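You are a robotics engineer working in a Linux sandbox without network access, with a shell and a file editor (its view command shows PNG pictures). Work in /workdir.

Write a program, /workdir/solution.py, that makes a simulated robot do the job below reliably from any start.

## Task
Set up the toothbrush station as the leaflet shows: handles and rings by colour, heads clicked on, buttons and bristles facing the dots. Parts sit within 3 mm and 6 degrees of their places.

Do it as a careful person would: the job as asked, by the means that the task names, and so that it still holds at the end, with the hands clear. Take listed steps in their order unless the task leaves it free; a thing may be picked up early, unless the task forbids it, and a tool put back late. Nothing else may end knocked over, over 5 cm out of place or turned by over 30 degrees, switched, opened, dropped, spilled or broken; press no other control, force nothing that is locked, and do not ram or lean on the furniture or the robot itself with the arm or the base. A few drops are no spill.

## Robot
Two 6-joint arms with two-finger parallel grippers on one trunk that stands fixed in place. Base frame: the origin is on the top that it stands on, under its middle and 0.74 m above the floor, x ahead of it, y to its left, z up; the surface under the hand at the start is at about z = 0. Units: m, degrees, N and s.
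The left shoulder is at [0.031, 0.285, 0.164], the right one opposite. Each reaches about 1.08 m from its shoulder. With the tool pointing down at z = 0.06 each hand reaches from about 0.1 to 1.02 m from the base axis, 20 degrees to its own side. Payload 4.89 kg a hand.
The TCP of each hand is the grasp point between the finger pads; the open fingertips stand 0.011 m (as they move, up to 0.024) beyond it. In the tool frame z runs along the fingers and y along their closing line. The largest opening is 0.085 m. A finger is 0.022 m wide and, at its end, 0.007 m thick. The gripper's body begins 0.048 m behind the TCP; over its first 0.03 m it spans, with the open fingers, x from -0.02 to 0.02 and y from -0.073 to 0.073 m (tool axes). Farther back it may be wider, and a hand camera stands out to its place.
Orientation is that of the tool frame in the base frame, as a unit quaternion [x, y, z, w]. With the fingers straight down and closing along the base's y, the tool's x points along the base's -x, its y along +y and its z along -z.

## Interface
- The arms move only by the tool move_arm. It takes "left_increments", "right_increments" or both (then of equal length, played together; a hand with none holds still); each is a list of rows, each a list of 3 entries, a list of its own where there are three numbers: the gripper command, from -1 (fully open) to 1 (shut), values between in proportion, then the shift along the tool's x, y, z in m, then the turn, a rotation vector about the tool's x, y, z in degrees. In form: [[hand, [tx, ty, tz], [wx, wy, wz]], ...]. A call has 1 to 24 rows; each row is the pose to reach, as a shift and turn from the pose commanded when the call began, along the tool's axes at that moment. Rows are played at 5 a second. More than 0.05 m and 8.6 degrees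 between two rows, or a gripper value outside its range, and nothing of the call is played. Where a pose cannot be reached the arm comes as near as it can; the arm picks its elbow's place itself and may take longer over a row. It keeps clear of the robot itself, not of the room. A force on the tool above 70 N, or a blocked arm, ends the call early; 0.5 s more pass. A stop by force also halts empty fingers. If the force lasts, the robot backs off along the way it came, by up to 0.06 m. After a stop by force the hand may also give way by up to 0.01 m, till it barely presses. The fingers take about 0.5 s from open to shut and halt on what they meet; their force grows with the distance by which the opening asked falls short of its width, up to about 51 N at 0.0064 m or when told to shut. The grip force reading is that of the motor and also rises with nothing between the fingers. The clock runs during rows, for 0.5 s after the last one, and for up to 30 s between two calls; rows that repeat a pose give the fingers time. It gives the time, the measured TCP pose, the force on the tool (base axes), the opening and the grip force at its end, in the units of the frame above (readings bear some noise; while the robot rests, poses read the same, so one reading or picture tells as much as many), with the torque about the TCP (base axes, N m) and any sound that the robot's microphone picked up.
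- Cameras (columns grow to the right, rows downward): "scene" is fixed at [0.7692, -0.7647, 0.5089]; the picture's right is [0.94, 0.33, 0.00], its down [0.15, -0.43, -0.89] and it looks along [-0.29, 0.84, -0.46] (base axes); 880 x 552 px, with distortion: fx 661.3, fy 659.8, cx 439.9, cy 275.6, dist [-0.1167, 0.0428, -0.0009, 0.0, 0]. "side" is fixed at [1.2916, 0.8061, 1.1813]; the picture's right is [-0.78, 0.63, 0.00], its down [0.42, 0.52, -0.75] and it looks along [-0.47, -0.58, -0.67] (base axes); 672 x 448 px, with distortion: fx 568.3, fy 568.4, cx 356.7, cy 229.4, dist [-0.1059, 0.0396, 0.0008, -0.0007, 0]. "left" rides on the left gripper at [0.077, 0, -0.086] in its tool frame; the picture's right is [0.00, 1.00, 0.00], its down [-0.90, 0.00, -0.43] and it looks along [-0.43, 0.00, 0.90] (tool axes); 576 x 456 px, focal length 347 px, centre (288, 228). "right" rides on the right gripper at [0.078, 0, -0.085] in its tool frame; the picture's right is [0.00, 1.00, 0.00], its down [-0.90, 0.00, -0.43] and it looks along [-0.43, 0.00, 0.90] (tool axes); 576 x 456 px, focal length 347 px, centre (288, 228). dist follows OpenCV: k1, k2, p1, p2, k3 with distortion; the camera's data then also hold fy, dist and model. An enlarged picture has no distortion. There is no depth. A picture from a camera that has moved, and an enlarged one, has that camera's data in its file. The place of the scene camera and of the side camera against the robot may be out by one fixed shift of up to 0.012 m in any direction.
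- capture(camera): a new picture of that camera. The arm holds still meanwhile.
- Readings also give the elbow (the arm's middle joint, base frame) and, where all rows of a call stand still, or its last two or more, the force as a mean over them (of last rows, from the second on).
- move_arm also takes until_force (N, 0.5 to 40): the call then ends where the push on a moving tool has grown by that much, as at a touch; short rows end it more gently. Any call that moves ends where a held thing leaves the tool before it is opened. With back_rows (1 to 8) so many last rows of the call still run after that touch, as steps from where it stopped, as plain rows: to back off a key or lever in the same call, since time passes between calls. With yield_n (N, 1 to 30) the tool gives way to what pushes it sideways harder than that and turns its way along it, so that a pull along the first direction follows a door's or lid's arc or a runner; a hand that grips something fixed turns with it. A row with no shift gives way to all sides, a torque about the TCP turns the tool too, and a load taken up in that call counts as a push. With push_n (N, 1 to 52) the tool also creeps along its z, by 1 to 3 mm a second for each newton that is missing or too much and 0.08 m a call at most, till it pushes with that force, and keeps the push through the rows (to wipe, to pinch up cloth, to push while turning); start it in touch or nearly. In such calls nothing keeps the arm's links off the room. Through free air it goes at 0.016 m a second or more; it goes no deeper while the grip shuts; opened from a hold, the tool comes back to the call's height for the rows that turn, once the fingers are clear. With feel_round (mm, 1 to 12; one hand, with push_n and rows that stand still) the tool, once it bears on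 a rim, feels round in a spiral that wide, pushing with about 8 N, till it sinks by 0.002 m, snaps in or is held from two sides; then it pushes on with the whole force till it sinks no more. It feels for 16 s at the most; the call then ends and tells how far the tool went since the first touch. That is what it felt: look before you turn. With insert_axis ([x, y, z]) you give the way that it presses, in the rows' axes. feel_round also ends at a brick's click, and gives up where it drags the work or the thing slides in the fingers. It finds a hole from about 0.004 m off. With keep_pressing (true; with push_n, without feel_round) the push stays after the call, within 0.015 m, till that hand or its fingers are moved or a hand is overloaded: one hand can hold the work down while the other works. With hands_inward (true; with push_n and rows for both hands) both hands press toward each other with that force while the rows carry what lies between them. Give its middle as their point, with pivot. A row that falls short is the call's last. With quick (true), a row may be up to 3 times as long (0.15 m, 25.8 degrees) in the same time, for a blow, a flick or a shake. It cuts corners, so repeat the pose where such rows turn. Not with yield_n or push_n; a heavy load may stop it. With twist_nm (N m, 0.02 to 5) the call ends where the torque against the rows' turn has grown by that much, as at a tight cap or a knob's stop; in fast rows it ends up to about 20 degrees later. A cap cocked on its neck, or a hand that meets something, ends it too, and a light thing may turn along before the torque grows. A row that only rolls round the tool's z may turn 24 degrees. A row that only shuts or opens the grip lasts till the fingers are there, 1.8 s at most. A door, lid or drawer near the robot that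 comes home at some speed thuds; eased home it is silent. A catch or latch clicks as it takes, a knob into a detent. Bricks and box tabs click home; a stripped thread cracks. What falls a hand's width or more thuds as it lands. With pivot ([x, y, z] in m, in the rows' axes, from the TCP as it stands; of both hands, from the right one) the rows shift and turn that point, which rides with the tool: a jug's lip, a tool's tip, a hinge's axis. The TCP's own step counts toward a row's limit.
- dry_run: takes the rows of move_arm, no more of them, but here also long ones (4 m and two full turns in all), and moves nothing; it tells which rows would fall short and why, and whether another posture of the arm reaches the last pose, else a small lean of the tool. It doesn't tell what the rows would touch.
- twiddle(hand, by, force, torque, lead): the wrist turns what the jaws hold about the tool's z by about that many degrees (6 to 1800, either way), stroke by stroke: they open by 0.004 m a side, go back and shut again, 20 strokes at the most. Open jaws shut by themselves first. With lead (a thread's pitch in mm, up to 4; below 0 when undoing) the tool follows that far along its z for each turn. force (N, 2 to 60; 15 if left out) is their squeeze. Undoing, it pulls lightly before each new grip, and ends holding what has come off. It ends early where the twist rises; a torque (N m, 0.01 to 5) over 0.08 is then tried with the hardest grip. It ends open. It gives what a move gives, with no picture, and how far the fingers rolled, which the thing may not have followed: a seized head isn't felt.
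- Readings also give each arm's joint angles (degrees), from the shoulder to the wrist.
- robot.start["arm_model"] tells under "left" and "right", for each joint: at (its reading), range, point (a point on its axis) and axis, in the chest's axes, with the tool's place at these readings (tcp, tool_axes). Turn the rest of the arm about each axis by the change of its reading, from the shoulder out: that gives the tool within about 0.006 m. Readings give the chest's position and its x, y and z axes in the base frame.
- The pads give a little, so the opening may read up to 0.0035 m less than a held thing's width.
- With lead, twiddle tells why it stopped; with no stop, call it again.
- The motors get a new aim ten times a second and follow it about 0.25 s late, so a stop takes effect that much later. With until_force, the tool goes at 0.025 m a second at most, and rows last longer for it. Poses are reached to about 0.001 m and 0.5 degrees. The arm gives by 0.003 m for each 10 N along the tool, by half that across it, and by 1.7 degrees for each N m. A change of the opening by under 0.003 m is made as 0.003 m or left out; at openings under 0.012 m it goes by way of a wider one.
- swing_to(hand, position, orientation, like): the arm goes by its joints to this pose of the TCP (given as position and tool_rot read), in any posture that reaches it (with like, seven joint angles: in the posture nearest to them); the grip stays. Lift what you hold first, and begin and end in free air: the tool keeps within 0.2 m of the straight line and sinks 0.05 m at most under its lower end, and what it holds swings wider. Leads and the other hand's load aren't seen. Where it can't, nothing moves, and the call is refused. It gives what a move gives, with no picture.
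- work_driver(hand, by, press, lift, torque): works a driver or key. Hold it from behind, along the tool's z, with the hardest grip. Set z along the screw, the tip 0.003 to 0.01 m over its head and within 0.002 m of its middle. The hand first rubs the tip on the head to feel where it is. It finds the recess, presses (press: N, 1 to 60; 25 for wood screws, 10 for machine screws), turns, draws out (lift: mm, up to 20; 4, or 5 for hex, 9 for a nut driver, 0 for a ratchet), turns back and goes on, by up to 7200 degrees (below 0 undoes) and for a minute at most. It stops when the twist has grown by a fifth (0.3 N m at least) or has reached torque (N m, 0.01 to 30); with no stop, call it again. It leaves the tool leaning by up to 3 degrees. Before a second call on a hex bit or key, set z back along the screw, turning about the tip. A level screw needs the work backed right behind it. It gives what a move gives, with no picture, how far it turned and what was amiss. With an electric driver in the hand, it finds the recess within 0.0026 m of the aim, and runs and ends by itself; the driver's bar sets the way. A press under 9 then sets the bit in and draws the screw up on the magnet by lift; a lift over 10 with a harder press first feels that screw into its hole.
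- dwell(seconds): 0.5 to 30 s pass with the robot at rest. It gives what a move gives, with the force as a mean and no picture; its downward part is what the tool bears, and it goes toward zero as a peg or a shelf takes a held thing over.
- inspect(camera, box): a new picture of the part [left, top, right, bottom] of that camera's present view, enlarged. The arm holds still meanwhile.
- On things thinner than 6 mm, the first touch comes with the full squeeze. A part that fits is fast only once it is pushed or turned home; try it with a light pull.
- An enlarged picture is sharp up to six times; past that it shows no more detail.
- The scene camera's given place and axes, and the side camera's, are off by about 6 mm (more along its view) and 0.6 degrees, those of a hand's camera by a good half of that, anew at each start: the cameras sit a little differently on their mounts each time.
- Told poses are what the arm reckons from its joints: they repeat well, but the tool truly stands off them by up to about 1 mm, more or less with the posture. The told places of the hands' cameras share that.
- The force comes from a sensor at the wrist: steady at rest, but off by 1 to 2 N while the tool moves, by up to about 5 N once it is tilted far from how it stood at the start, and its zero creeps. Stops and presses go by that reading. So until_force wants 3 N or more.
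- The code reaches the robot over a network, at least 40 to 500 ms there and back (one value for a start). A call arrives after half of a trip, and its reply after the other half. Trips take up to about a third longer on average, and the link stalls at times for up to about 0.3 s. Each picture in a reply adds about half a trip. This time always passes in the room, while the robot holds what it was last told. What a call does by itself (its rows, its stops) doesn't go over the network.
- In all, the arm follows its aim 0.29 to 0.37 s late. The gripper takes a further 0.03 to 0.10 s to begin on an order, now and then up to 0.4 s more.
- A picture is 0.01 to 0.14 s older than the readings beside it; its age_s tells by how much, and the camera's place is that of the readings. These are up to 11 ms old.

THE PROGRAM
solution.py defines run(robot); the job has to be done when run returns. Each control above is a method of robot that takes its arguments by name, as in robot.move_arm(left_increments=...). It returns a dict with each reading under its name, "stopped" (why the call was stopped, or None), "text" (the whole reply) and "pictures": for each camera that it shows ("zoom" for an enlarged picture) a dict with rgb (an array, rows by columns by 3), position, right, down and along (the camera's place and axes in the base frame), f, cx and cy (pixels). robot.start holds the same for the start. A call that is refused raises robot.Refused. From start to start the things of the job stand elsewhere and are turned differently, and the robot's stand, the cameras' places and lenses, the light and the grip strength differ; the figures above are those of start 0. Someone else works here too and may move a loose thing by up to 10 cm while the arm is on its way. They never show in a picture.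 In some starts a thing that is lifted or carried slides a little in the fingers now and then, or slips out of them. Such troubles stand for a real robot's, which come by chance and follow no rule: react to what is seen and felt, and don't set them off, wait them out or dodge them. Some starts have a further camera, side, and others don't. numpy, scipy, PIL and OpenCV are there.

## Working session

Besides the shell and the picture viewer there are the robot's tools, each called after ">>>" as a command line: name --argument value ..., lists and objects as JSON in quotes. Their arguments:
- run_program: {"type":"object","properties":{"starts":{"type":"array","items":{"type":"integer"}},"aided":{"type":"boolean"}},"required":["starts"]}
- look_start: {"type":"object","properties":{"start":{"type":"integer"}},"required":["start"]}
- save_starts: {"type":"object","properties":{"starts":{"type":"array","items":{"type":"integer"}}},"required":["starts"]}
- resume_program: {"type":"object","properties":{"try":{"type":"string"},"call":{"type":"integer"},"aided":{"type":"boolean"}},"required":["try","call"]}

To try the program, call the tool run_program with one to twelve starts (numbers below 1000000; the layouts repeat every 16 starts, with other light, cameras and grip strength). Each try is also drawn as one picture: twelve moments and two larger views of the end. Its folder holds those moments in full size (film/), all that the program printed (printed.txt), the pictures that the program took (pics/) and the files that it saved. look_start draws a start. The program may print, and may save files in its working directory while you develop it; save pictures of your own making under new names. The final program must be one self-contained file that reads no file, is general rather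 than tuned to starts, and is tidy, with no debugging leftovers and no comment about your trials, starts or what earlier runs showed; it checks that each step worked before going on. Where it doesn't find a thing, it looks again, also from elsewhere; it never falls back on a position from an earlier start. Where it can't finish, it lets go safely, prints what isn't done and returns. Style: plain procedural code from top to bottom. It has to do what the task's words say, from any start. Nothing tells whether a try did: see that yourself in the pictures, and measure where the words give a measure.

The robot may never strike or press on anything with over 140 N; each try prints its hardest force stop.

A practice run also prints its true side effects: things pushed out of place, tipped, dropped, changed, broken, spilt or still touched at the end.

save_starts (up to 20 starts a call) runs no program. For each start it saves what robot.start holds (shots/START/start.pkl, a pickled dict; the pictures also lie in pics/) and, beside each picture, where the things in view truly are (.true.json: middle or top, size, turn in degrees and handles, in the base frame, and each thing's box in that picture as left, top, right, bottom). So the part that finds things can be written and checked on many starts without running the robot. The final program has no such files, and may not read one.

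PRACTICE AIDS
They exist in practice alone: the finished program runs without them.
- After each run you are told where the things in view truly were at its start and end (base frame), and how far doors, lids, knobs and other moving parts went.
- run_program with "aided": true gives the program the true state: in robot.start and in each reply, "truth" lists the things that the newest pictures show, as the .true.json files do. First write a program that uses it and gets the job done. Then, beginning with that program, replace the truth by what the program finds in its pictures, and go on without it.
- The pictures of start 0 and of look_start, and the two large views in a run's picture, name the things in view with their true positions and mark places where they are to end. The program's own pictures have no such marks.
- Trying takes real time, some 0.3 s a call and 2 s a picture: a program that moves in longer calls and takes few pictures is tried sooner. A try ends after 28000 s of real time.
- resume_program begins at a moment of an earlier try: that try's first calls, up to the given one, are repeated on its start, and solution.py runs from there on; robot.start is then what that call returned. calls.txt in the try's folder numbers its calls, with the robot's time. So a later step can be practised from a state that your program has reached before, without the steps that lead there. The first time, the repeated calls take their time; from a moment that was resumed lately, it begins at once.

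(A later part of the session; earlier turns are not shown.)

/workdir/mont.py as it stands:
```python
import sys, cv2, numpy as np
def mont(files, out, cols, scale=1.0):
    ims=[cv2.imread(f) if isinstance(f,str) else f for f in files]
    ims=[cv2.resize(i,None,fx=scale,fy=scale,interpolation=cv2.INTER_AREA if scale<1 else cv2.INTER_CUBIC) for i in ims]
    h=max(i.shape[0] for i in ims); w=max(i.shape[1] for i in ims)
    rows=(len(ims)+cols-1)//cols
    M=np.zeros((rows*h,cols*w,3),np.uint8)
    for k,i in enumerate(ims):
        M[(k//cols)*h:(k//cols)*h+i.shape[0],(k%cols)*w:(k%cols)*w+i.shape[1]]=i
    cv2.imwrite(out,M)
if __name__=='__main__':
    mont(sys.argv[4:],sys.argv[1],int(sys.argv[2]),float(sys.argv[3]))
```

View /workdir/m1.png

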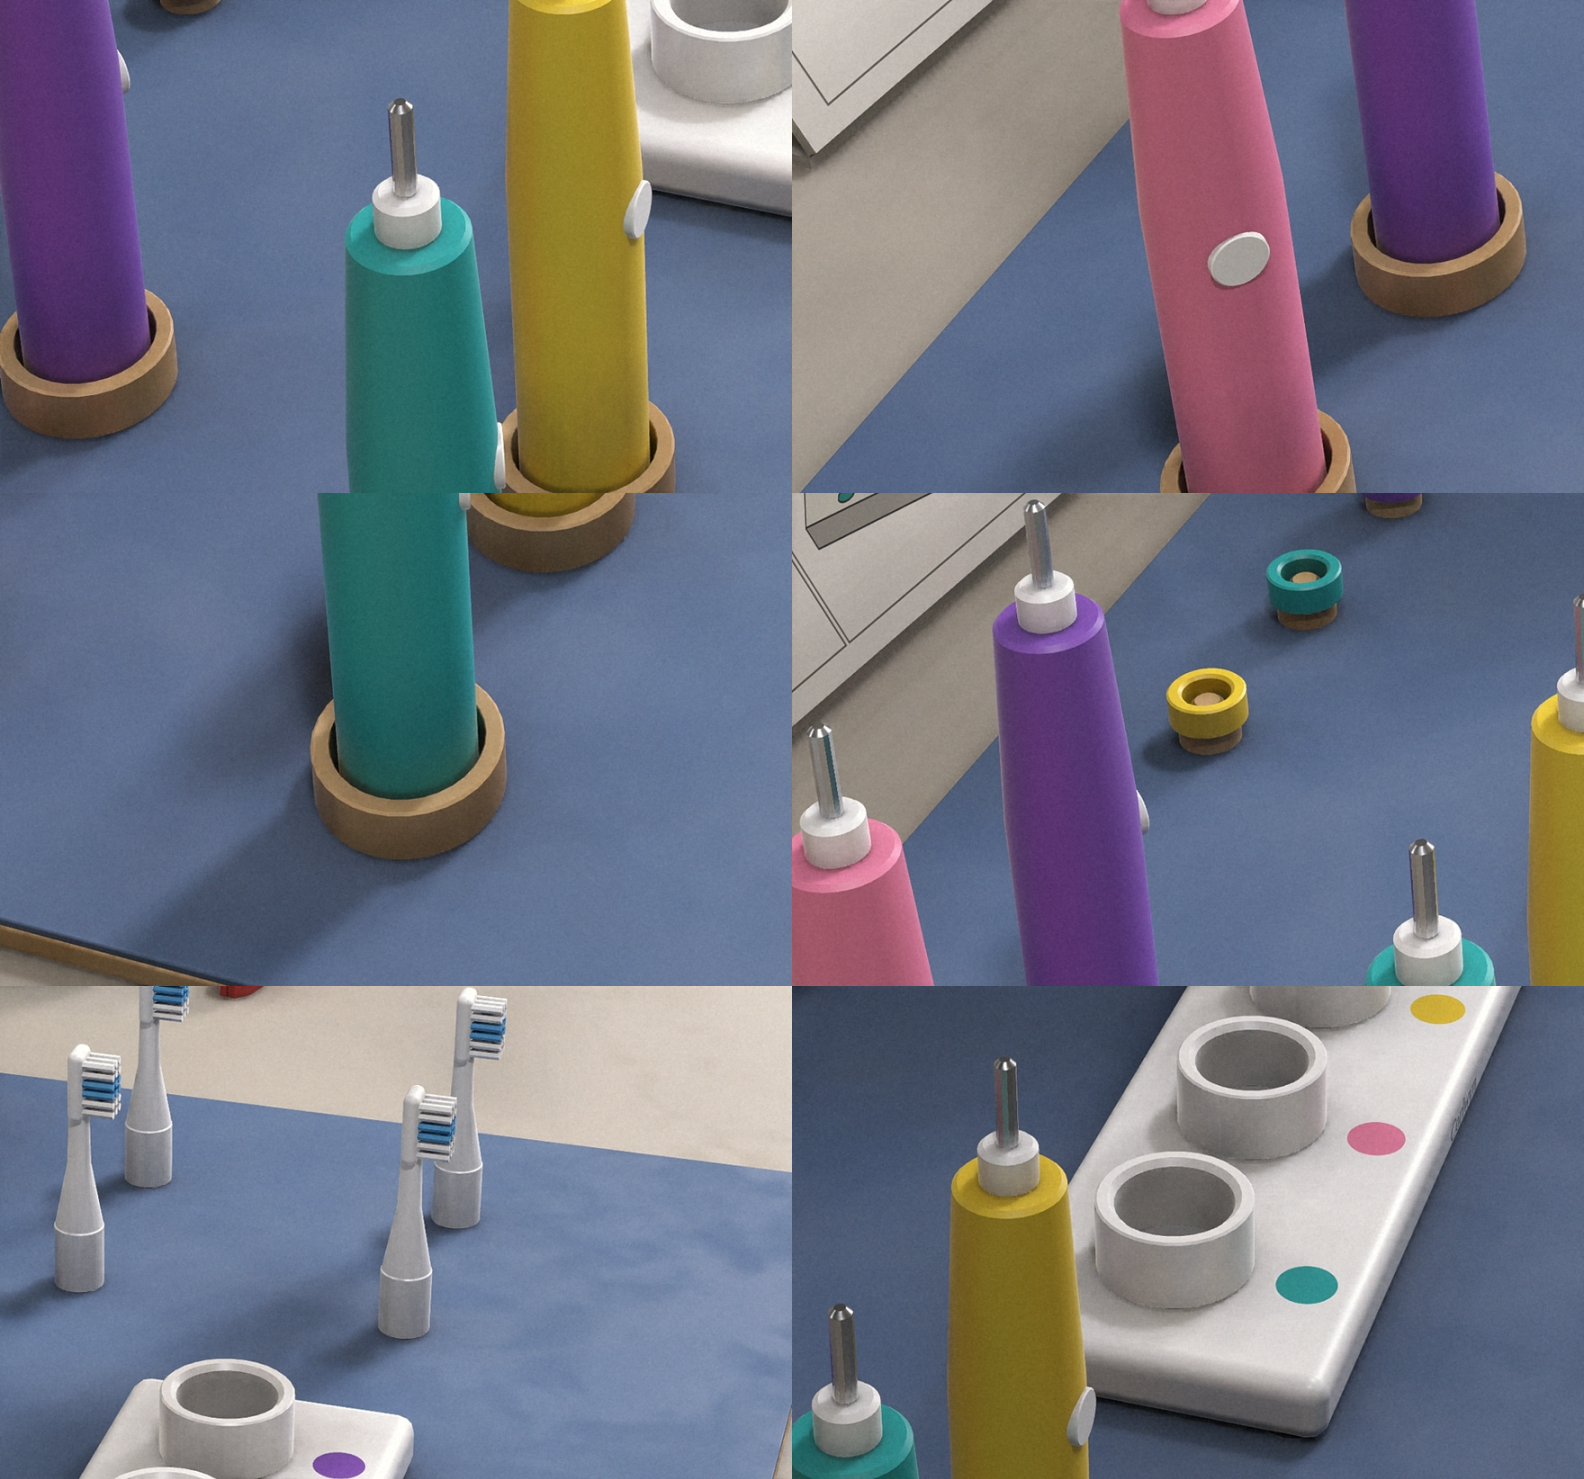

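View /workdir/m2.png

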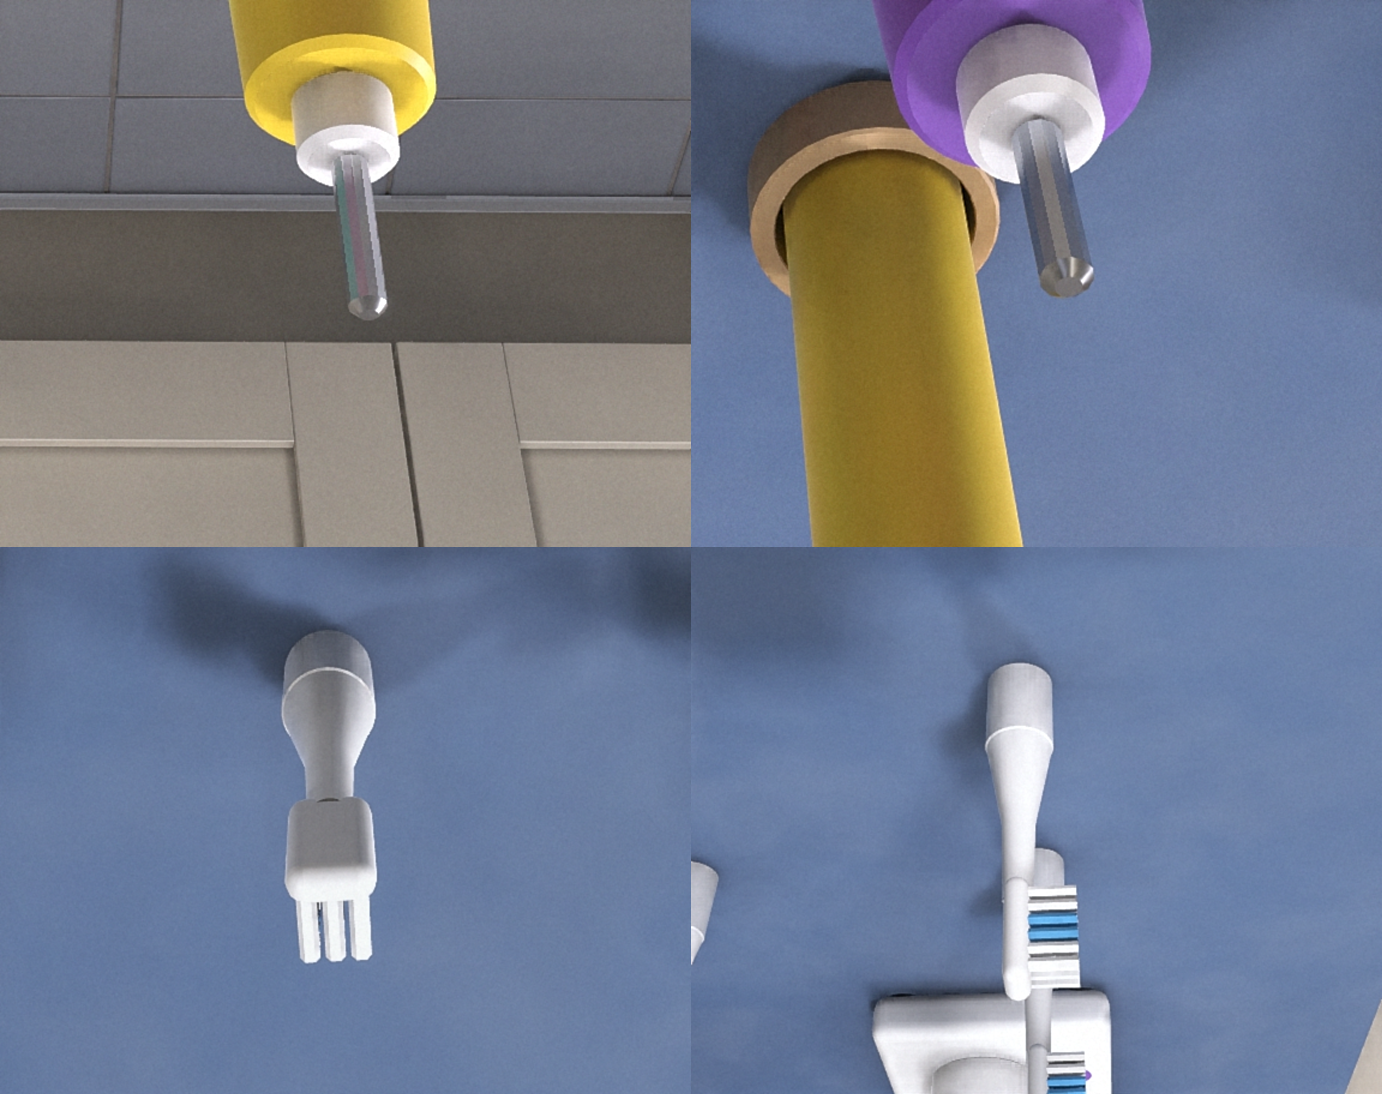

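```bash
cd /workdir; cat > lib.py <<'E'
import numpy as np, cv2, pickle
from scipy.spatial.transform import Rotation as Rot

S={}
def pose(hand):
    return np.array(S[hand+'_position'], float), Rot.from_quat(S[hand+'_tool_rot'])

def tool(yaw=0., pitch=0.):
    return Rot.from_euler('z', yaw, degrees=True)*Rot.from_euler('y', -pitch, degrees=True)*Rot.from_quat([0,1,0,0])
G={'left':-1,'right':-1}
def gcmd(w): return float(np.clip(1-2*w/0.085,-1,1))
def go(robot, hand, p, R=None, g=None, step=0.04, astep=8, hold=1, **kw):
    if g is not None: G[hand]=g
    for it in range(6):
        p0,R0=pose(hand)
        if R is None: R=R0
        d=R0.inv().apply(np.array(p)-p0); w=np.degrees((R0.inv()*R).as_rotvec())
        n=max(1,int(np.ceil(max(np.linalg.norm(d)/step,np.linalg.norm(w)/astep))))
        rows=[[G[hand],(d*min(k+1,n)/n).tolist(),(w*min(k+1,n)/n).tolist()] for k in range(min(n+hold,24))]
        s=robot.move_arm(**{hand+'_increments':rows},**kw)
        S.update(s)
        if 'out of reach' in s['text']: print('REACH',[l for l in s['text'].split('\n') if 'reach' in l])
        if n<=24 or s['stopped']: return s
def proj(c,P):
    d=np.array(P)-c['position']
    z=d@c['along']
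    return np.stack([c['cx']+c['f']*(d@c['right'])/z, c['cy']+c['f']*(d@c['down'])/z],-1)
def nominal(hand):
    p,R=pose(hand)
    return dict(position=p+R.apply([0.077,0,-0.086]),right=R.apply([0,1,0]),down=R.apply([-0.903,0,-0.43]),along=R.apply([-0.43,0,0.903]),f=346.7,cx=288,cy=228)
LOG=[]
def zoom(robot,cam,P,k=6,tag=''):
    c=nominal(cam) if cam in G else robot.start['pictures'][cam]
    u,v=proj(c,P); h,w=robot.start['pictures'][cam]['rgb'].shape[:2]
    bw,bh=w/k/2,h/k/2
    u=np.clip(u,bw,w-bw); v=np.clip(v,bh,h-bh)
    r=robot.inspect(camera=cam,box=[int(u-bw),int(v-bh),int(u+bw),int(v+bh)]) if k>1 else robot.capture(camera=cam)
    pic=r['pictures']['zoom' if k>1 else cam]
    LOG.append(dict(pic,cam=cam,tag=tag,S={k:v for k,v in S.items() if k!='pictures'}))
    return r
def truth(robot,name):
    T={}
    for t in robot.start['truth'] if isinstance(robot.start['truth'],list) else robot.start['truth']['things']:
        if t['name']==name: T[tuple(t['centre'])]=t
    return list(T.values())
def view(robot,hand,P,yaw,dist,tilt=25,pitch=0,side=0):
    R=tool(yaw,pitch)
    d=Rot.from_euler('z',yaw,degrees=True).apply([np.sin(np.radians(tilt)),side,-np.cos(np.radians(tilt))])
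    cam=np.array(P)-dist*d
    return go(robot,hand,cam-R.apply([0.077,0,-0.086]),R)
def brief(hand,s=None):
    s=s or S
    extra=[l for l in s['text'].split('\n') if not l.startswith(('left_','right_','chest','time','left joints','right joints'))]
    print('  t',s['time'],s[hand+'_position'],s[hand+'_tool_rot'],'F',s[hand+'_contact_force'],'w',s[hand+'_width'],'ff',s[hand+'_finger_force'],s['stopped'],extra)
E
cat lib.py > solution.py; cat >> solution.py <<'E'
def run(robot):
    S.update(robot.start)
    st=np.array([0.54,-0.076,0.022])
    go(robot,'left',[0.45,0.35,0.33],tool())
    go(robot,'right',[0.5,-0.3,0.33],tool())
    for yaw,dist,tilt,pitch in [(0,0.35,15,0),(-45,0.35,20,0),(-90,0.35,20,0),(0,0.25,15,0),(45,0.35,20,0),(90,0.35,20,0),(90,0.35,5,-15),(0,0.33,0,-20)]:
        view(robot,'right',st,yaw,dist,tilt,pitch); brief('right')
        zoom(robot,'right',st,1,'cal')
        zoom(robot,'right',st,1.8 if abs(yaw)<80 else 1.6,'calz')
    go(robot,'right',[0.5,-0.2,0.3],tool())
    view(robot,'right',[0.397,-0.112,0.02],0,0.17,25)
    zoom(robot,'right',[0.397,-0.112,0.02],6,'ring')
    view(robot,'right',[0.397,-0.112,0.02],0,0.17,0)
    zoom(robot,'right',[0.397,-0.112,0.02],6,'ring')
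    view(robot,'right',[0.397,-0.112,0.02],90,0.17,50)
    zoom(robot,'right',[0.397,-0.112,0.02],6,'ring')
    view(robot,'right',[0.53,-0.106,0.04],0,0.17,0)
    zoom(robot,'right',[0.53,-0.106,0.04],3,'socket')
    view(robot,'right',[0.53,-0.106,0.04],0,0.19,40)
    zoom(robot,'right',[0.53,-0.106,0.04],3,'socket')
    go(robot,'right',[0.5,-0.15,0.25],tool(-90))
    H=np.array([0.556,-0.29,0.0])
    go(robot,'right',[0.58,-0.20,0.20],tool(-90,20))
    zoom(robot,'right',H+[0,0,0.14],4,'handle')
    zoom(robot,'right',H+[0,0,0.085],2,'handle')
    go(robot,'right',[0.66,-0.20,0.20],tool(-120,20))
    zoom(robot,'right',H+[0,0,0.14],4,'handle')
    zoom(robot,'right',H+[0,0,0.085],2,'handle')
    go(robot,'right',[0.6,-0.20,0.28],tool(-60))
    view(robot,'right',H+[0,0,0.14],0,0.17,0)
    zoom(robot,'right',H+[0,0,0.14],5,'handle')
    go(robot,'right',[0.5,-0.2,0.3],tool())
    B=np.array([0.551,0.125,0.0])
    view(robot,'right',B+[0,0,0.08],0,0.16,0)
    zoom(robot,'right',B+[0,0,0.08],6,'head')
    view(robot,'right',B+[0,0,0.05],0,0.2,45,10)
    zoom(robot,'right',B+[0,0,0.05],3.5,'head')
    go(robot,'right',[0.5,0.0,0.2],tool(45))
    view(robot,'right',B+[0,0,0.05],93,0.2,55,20)
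    zoom(robot,'right',B+[0,0,0.05],3,'head')
    pickle.dump(LOG,open('log.pkl','wb'))
E
```

```text
(no output)
```

>>> run_program --starts '[0]' --aided true

```text
start 0: the program ran to its end; ended at 67 s after 55 calls; force stops 0; side effects: none; picture: runs/005_start0/film.png
truly, at the start (base frame, m): charging stand middle [0.54, -0.076, 0.025], turned 93.0 degrees; toothbrush handle middle [0.56, -0.365, 0.084], turned 118.0 degrees; marker ring middle [0.397, -0.112, 0.018], turned 93.0 degrees; toothbrush handle middle [0.451, -0.371, 0.084], turned 53.0 degrees; marker ring middle [0.391, -0.001, 0.018], turned 93.0 degrees; toothbrush handle middle [0.556, -0.29, 0.084], turned 93.0 degrees; marker ring middle [0.4, -0.168, 0.018], turned 93.0 degrees; toothbrush handle middle [0.447, -0.296, 0.084], turned 148.0 degrees; marker ring middle [0.394, -0.056, 0.018], turned 93.0 degrees; brush head middle [0.551, 0.125, 0.047], turned 93.0 degrees; brush head middle [0.548, 0.2, 0.047], turned 93.0 degrees; brush head middle [0.452, 0.12, 0.047], turned 93.0 degrees; brush head middle [0.448, 0.195, 0.047], turned 93.0 degrees; blue work board middle [0.51, -0.077, 0.01], turned 93.0 degrees; leaflet middle [0.207, -0.097, 0.133], turned 88.0 degrees; blue pyjama top middle [0.291, -0.592, 0.036], its own corners (two of the hem, then the upper outer ends) [[0.296, -0.671, 0.005], [0.286, -0.599, 0.005], [0.389, -0.543, 0.005], [0.214, -0.647, 0.005]], the middle of its top edge [0.312, -0.508, 0.009], 20% lying open
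truly, at the end (base frame, m): charging stand middle [0.54, -0.076, 0.025], turned 93.0 degrees; toothbrush handle middle [0.56, -0.365, 0.084], turned 118.0 degrees; marker ring middle [0.397, -0.112, 0.018], turned 93.0 degrees; toothbrush handle middle [0.451, -0.371, 0.084], turned 53.0 degrees; marker ring middle [0.391, -0.001, 0.018], turned 93.0 degrees; toothbrush handle middle [0.556, -0.29, 0.084], turned 93.0 degrees; marker ring middle [0.4, -0.168, 0.018], turned 93.0 degrees; toothbrush handle middle [0.447, -0.296, 0.084], turned 148.0 degrees; marker ring middle [0.394, -0.056, 0.018], turned 93.0 degrees; brush head middle [0.551, 0.125, 0.047], turned 93.0 degrees; brush head middle [0.548, 0.2, 0.047], turned 93.0 degrees; brush head middle [0.452, 0.12, 0.047], turned 93.0 degrees; brush head middle [0.448, 0.195, 0.047], turned 93.0 degrees; blue work board middle [0.51, -0.077, 0.01], turned 93.0 degrees; peg middle [0.425, 0.4, 0.008], turned 80.0 degrees; peg tray middle [0.31, 0.41, 0.015], turned 90.0 degrees
  t 5.9 [0.5257, -0.0755, 0.2735] [0.001, 1.0, 0.0, 0.001] F [-0.5, -0.8, 0.5] w 0.0853 ff 0.1 None []
  t 8.4 [0.5092, -0.0465, 0.2651] [0.38, 0.925, -0.001, -0.002] F [-0.1, -0.6, 0.5] w 0.0853 ff 0.0 None []
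  t 10.9 [0.5403, -0.033, 0.2654] [0.707, 0.707, 0.001, -0.001] F [-0.6, -0.1, 0.2] w 0.0853 ff 0.0 None []
  t 14.7 [0.5524, -0.0763, 0.1771] [0.001, 1.0, -0.003, -0.001] F [-0.2, 0.0, 0.8] w 0.0853 ff 0.1 None []
  t 17.2 [0.5095, -0.1066, 0.2646] [-0.382, 0.924, 0.001, 0.002] F [0.0, 0.1, 0.4] w 0.0853 ff 0.1 None []
  t 19.8 [0.5406, -0.1184, 0.265] [-0.706, 0.708, 0.002, 0.0] F [-0.8, -0.1, 0.4] w 0.0853 ff 0.0 None []
  t 21.5 [0.5385, -0.0545, 0.2676] [0.703, -0.7, 0.094, 0.09] F [-0.2, -0.6, 0.9] w 0.0853 ff 0.0 None []
  t 25.3 [0.5836, -0.076, 0.2449] [0.0, 0.985, -0.001, -0.175] F [-0.6, -0.4, 0.5] w 0.0853 ff 0.0 None []
```

```bash
cd /workdir; ls runs/005_start0; python3 - <<'E'
import pickle, cv2
from mont import mont
L=pickle.load(open('runs/005_start0/log.pkl','rb'))
print([(i,l['tag']) for i,l in enumerate(L)])
mont([l['rgb'][...,::-1] for l in L if l['tag']=='cal'],'m1.png',4,0.7)
mont([l['rgb'][...,::-1] for l in L if l['tag'] not in('cal','calz')],'m2.png',4,0.8)
print(type(L[0]['S']['truth']), L[0]['S']['truth'][:1] if isinstance(L[0]['S']['truth'],list) else L[0]['S']['truth'].keys())
for l in L[:4]: print({k:v for k,v in l.items() if k not in('rgb','S')})
E
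```

```text
calls.txt
film
film.png
log.pkl
pics
printed.txt
solution.py
[(0, 'cal'), (1, 'calz'), (2, 'cal'), (3, 'calz'), (4, 'cal'), (5, 'calz'), (6, 'cal'), (7, 'calz'), (8, 'cal'), (9, 'calz'), (10, 'cal'), (11, 'calz'), (12, 'cal'), (13, 'calz'), (14, 'cal'), (15, 'calz'), (16, 'ring'), (17, 'ring'), (18, 'ring'), (19, 'socket'), (20, 'socket'), (21, 'handle'), (22, 'handle'), (23, 'handle'), (24, 'handle'), (25, 'handle'), (26, 'head'), (27, 'head'), (28, 'head')]
<class 'list'> [{'name': 'charging stand', 'centre': [0.54, -0.076, 0.025], 'size': [0.25, 0.08, 0.034], 'yaw': 93.0, 'tilt': 0, 'foot_top_z': [0.008, 0.042]}]
{'position': array([ 0.4474, -0.0754,  0.358 ]), 'right': array([2.e-04, 1.e+00, 9.e-04]), 'down': array([ 9.024e-01, -5.000e-04,  4.310e-01]), 'along': array([ 4.310e-01,  8.000e-04, -9.024e-01]), 'f': 346.7, 'cx': 288.0, 'cy': 228.0, 'age_s': 0.075, 'cam': 'right', 'tag': 'cal'}
{'position': array([ 0.4474, -0.0756,  0.358 ]), 'right': array([2.0e-04, 1.0e+00, 1.3e-03]), 'down': array([ 9.023e-01, -7.000e-04,  4.311e-01]), 'along': array([ 0.4311,  0.0011, -0.9023]), 'f': 624.0, 'cx': 289.8, 'cy': 344.1, 'age_s': 0.098, 'cam': 'right', 'tag': 'calz'}
{'position': array([0.4539, 0.009 , 0.3499]), 'right': array([ 0.7023,  0.7119, -0.0041]), 'down': array([ 0.645 , -0.6337,  0.4272]), 'along': array([ 0.3015, -0.3027, -0.9042]), 'f': 346.7, 'cx': 288.0, 'cy': 228.0, 'age_s': 0.094, 'cam': 'right', 'tag': 'cal'}
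{'position': array([0.454 , 0.0089, 0.35  ]), 'right': array([ 0.7021,  0.7121, -0.004 ]), 'down': array([ 0.6451, -0.6336,  0.4271]), 'along': array([ 0.3016, -0.3025, -0.9042]), 'f': 622.4, 'cx': 286.2, 'cy': 287.2, 'age_s': 0.084, 'cam': 'right', 'tag': 'calz'}
```

View /workdir/m1.png

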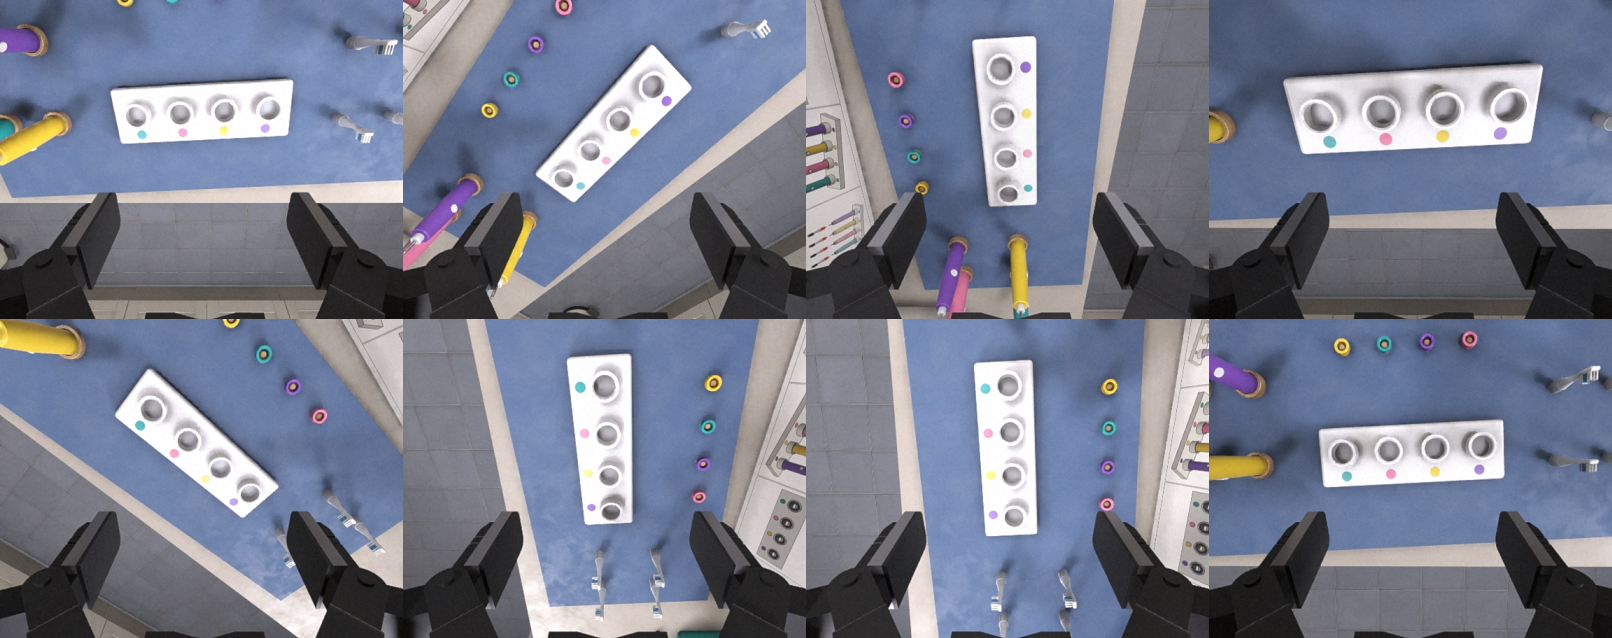

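View /workdir/m2.png

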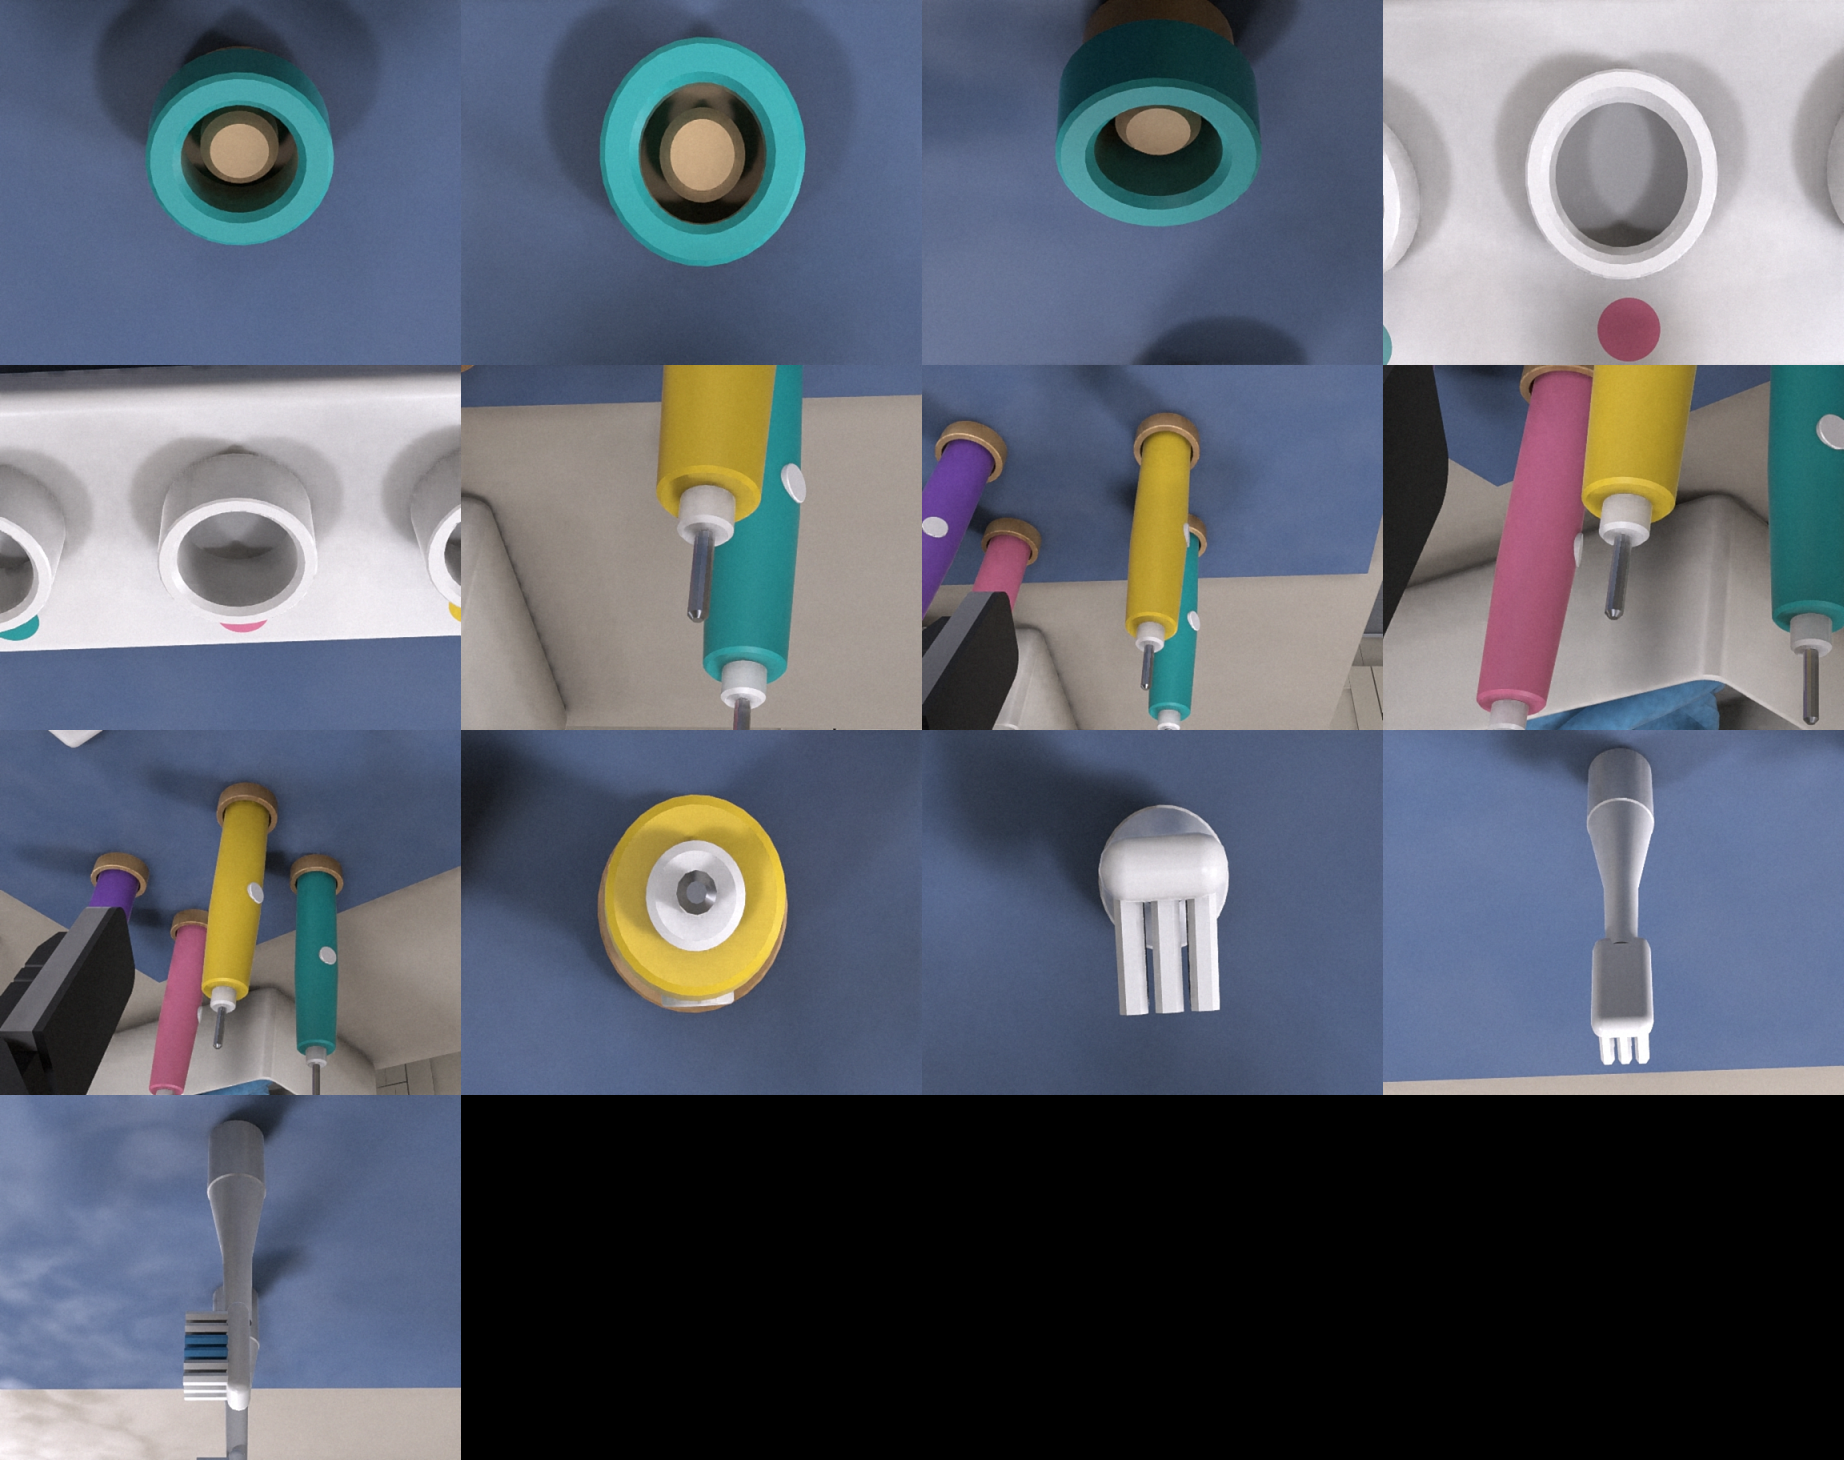

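```bash
cd /workdir; cat > dev.py <<'E'
import numpy as np, cv2, pickle
from scipy.spatial.transform import Rotation as Rot
from scipy.optimize import least_squares
def cam(l,delta=np.zeros(7)):
    A=np.stack([l['right'],l['down'],l['along']],1)
    U,_,V=np.linalg.svd(A); A=U@V
    return dict(p=l['position']+A@delta[:3],A=A@Rot.from_rotvec(delta[3:6]).as_matrix(),f=l['f']*(1+(delta[6] if len(delta)>6 else 0)),c=np.array([l['cx'],l['cy']]),rgb=l['rgb'])
def proj(c,P):
    d=(np.asarray(P)-c['p'])@c['A']
    return c['c']-0.5+c['f']*d[...,:2]/d[...,2:]
def back(c,uv,z):
    uv=np.asarray(uv,float)
    d=np.concatenate([(uv+0.5-c['c'])/c['f'],np.ones(uv.shape[:-1]+(1,))],-1)@c['A'].T
    return c['p']+d*((z-c['p'][2])/d[...,2:])
def dot_centre(c,P,r=0.006):
    uv=proj(c,P); rad=c['f']*r/((P-c['p'])@c['A'][:,2])
    im=c['rgb'].astype(float)
    for it in range(3):
        x0,y0=(uv-2.0*rad).astype(int); n=int(4*rad)+2
        if x0<0 or y0<0 or x0+n>=im.shape[1] or y0+n>=im.shape[0]: return None
        w=im[y0:y0+n,x0:x0+n]
        ch=(w.max(2)-w.min(2))
        yy,xx=np.mgrid[y0:y0+n,x0:x0+n]
        rr=np.hypot(xx-uv[0],yy-uv[1])
        bg=np.percentile(ch[rr<1.8*rad],25); fg=np.percentile(ch[rr<1.8*rad],90)
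        m=np.clip(((ch-bg)/(fg-bg)-0.3)/0.4,0,1)*(rr<(1.8 if it==0 else 1.4)*rad)
        uv=np.array([(m*xx).sum(),(m*yy).sum()])/m.sum()
    return uv,np.sqrt(m.sum()/np.pi)/rad*r
E
python3 - <<'E'
from dev import *
L=pickle.load(open('runs/005_start0/log.pkl','rb'))
a=np.radians(93); u=np.array([np.cos(a),np.sin(a),0]); n=np.array([np.sin(a),-np.cos(a),0])
D=np.array([np.array([0.54,-0.076,0.022])+u*k*0.06+n*0.025 for k in(-1.5,-.5,.5,1.5)])
for tag in ('cal','calz'):
  obs=[]
  for l in L:
    if l['tag']!=tag: continue
    for k in range(4):
        r=dot_centre(cam(l),D[k])
        if r is not None: obs.append((l,k,r[0],r[1]))
  print(np.round([o[3]*1e3 for o in obs],1))
  for usef in (0,1):
    def res(x):
        d=x[:7].copy(); d[6]*=usef
        return np.concatenate([(proj(cam(l,d),x[7:].reshape(4,3)[k])-uv)*347/l['f'] for l,k,uv,_ in obs]+[x[6:7]*1e-3])
    r=least_squares(res,np.r_[np.zeros(7),D.ravel()],x_scale=1e-3,loss='soft_l1',f_scale=0.3)
    print(tag,len(obs),'rms',np.sqrt(np.mean(r.fun**2)),'t',r.x[:3]*1e3,'rot',np.degrees(r.x[3:6]),'f',r.x[6]); P=r.x[7:].reshape(4,3); print(np.round(P,4),np.linalg.norm(np.diff(P,axis=0),axis=1))
    if not usef: print(np.round(r.fun[:-1].reshape(-1,2).T,2)); np.save('delta0.npy',r.x[:6])
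E
```

```text
[6.3 6.3 6.3 6.3 6.1 6.2 6.3 6.7 6.  6.4 6.6 6.9 6.4 6.6 6.4 6.6 6.5 6.4
 6.2 6.1 6.8 6.5 6.2 6.1 6.7 6.5 6.4 6.3 6.5 6.7 6.6 6.7]
cal 32 rms 0.061726933012740584 t [-0.22317895  6.54576829 -2.43290227] rot [ 0.25658737 -0.17341303 -0.13972324] f 4.688442808449256e-17
[[ 0.5719 -0.1642  0.0243]
 [ 0.5684 -0.1041  0.0242]
 [ 0.5651 -0.044   0.0244]
 [ 0.5619  0.0161  0.0242]] [0.06020532 0.06019898 0.0602151 ]
[[ 0.03 -0.02  0.   -0.05 -0.11 -0.07 -0.05 -0.06  0.07  0.03  0.01 -0.08
   0.04 -0.03 -0.01 -0.02 -0.06  0.01  0.07 -0.01 -0.06 -0.01 -0.05  0.04
  -0.03 -0.06 -0.06 -0.06  0.15  0.15  0.19  0.17]
 [-0.09 -0.02 -0.    0.03  0.06  0.03  0.02 -0.04  0.06  0.04  0.09  0.
   0.01 -0.05 -0.02  0.06 -0.09 -0.03 -0.07 -0.03  0.07  0.03 -0.04 -0.03
  -0.04  0.01  0.01 -0.02 -0.04  0.04  0.01  0.03]]
cal 32 rms 0.060744531735671736 t [-0.21994586  6.57879033 -2.04475815] rot [ 0.25778824 -0.17421077 -0.13999419] f -0.0020528207173591906
[[ 0.5719 -0.1643  0.0243]
 [ 0.5685 -0.1041  0.0242]
 [ 0.5651 -0.044   0.0244]
 [ 0.5619  0.0162  0.0242]] [0.06025174 0.06025326 0.06025953]
[6.5 6.6 6.5 6.7 6.2 6.5 6.6 6.8 6.1 6.5 6.7 7.  6.6 6.7 6.6 6.7 6.6 6.6
 6.4 6.3 6.9 6.7 6.4 6.2 6.8 6.9 6.7 6.6 6.7 6.8 6.7 6.8]
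calz 32 rms 0.06614343902661142 t [-0.28073212  6.85115292 -2.40658715] rot [ 0.3021055  -0.16784624 -0.07937748] f 8.771135500838653e-19
[[ 0.5718 -0.1642  0.0244]
 [ 0.5685 -0.1041  0.0245]
 [ 0.5652 -0.044   0.0245]
 [ 0.562   0.016   0.0245]] [0.06019885 0.06015702 0.06016564]
[[ 0.04  0.   -0.01 -0.02 -0.08 -0.09 -0.12 -0.15  0.16  0.11  0.07  0.03
   0.04 -0.02 -0.03 -0.01 -0.11 -0.08 -0.04 -0.05 -0.01 -0.    0.01  0.03
  -0.04 -0.03 -0.05 -0.05  0.11  0.1   0.13  0.17]
 [-0.06 -0.03 -0.03 -0.    0.   -0.03 -0.07 -0.08  0.1   0.05  0.04  0.05
  -0.03 -0.02  0.03  0.04 -0.1  -0.09 -0.03 -0.02  0.12  0.09  0.03 -0.04
  -0.05  0.04  0.02  0.07 -0.04 -0.01 -0.01  0.02]]
calz 32 rms 0.06439711591183814 t [-0.27724656  6.89425294 -1.87039123] rot [ 0.30344964 -0.16860556 -0.08071657] f -0.00283427372310787
[[ 0.5718 -0.1643  0.0244]
 [ 0.5685 -0.1041  0.0244]
 [ 0.5653 -0.044   0.0245]
 [ 0.562   0.0161  0.0245]] [0.06026338 0.0602319  0.06022718]
```

```bash
cd /workdir; cat > ov.py <<'E'
from dev import *
from mont import mont
L=pickle.load(open('runs/005_start0/log.pkl','rb')); d=np.load('delta0.npy')
def circ(x,y,r,z):
    t=np.linspace(0,2*np.pi,60); return np.stack([x+r*np.cos(t),y+r*np.sin(t),z+0*t],1)
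def over(i,xy,prof,k=1.6,extra=[]):
    c=cam(L[i],d); im=cv2.resize(c['rgb'][...,::-1],None,fx=k,fy=k,interpolation=cv2.INTER_CUBIC)
    for P in [circ(*xy,r*1e-3,z*1e-3) for r,z in prof]+extra:
        for p in (proj(c,P)+.5)*k-.5:
            cv2.circle(im,tuple(np.round(p*16).astype(int)),12,(0,0,255),-1,cv2.LINE_AA,4)
    return im
def tri(*obs):
    def res(P): return np.concatenate([proj(cam(L[i],d),P)-np.array(uv) for i,uv in obs])
    r=least_squares(res,[0.55,-0.1,0.05],x_scale=1e-3); return np.round(r.x,4),np.round(r.fun,1)
E
python3 - <<'E'
from ov import *
def m(i,x,y):
    k=i-16; return i,((x-(k%4)*461)/0.8,(y-(k//4)*365)/0.8)
print('shaft tip',tri(m(21,696,615),m(22,1145,686),m(23,1614,613),m(24,219,1045),m(25,696,891)))
print('collar top',tri(m(21,705,531),m(23,1624,530),m(25,696,895)))
print('body top',tri(m(21,708,497),m(23,1628,501),m(25,696,896)))
print('button',tri(m(22,1187,533),m(24,256,892)))
print('ring top',tri(m(16,240,158),m(17,702,152),m(18,1158,156)))
print('peg top',tri(m(16,239,151),m(17,701,154),m(18,1158,132)))
print('socket',tri(m(19,1621,174),m(20,238,562)))
print('head top',tri(m(26,1164,867),m(27,1622,1026),m(28,238,1398)))
E
```

```text
shaft tip (array([ 0.557 , -0.2902,  0.1589]), array([-1.3, -1.3, -1.2,  0.1, -4.2,  0.2, -3.6,  0.7, -2.1,  3. ]))
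collar top (array([ 0.557 , -0.2902,  0.1407]), array([-2.6, -3.5, -3.6,  3.2, -1.7,  3. ]))
body top (array([ 0.5569, -0.2901,  0.1332]), array([-2.9, -1.5, -3.8,  1. , -1.6,  3. ]))
button (array([ 0.5705, -0.2893,  0.0823]), array([-0.1,  0.8, -0.3, -0.9]))
ring top (array([ 0.3973, -0.1119,  0.0226]), array([-3.8,  0.7,  3.8, -2.9, -2.7, -0.4]))
peg top (array([ 0.3975, -0.112 ,  0.0201]), array([-4. , -1.5,  3.3, -2.9, -4.5,  0.6]))
socket (array([ 0.5366, -0.1056,  0.043 ]), array([ 1. , -0. , -1.2,  0. ]))
head top (array([0.5502, 0.1255, 0.0848]), array([ 1. , -1.3, -1.3,  2. , -1.9, -2.1]))
```

```bash
cd /workdir; python3 - <<'E'
from ov import *
H=(0.5571,-0.2902)
hp=[(13,20),(13,93),(10.5,132),(9.7,133),(5.3,133),(5.3,140),(2,158),(1,159)]
ims=[over(i,H,hp) for i in (21,22,25)]
rp=[(9.5,21.6),(9.5,14.5),(5.8,21.5),(7,22.4)]
ims+=[over(17,(0.3974,-0.1119),rp),over(18,(0.3974,-0.1119),rp),over(19,(0.5366,-0.1056),[(18,42.4),(14,41.5)])]
bp=[(7.5,8.4),(7.5,28.4),(3.3,53),(3.3,63)]
ims+=[over(i,(0.5515,0.1255),bp) for i in (26,27,28)]
mont(ims,'m1.png',3,0.7)
E
```

```text
(no output)
```

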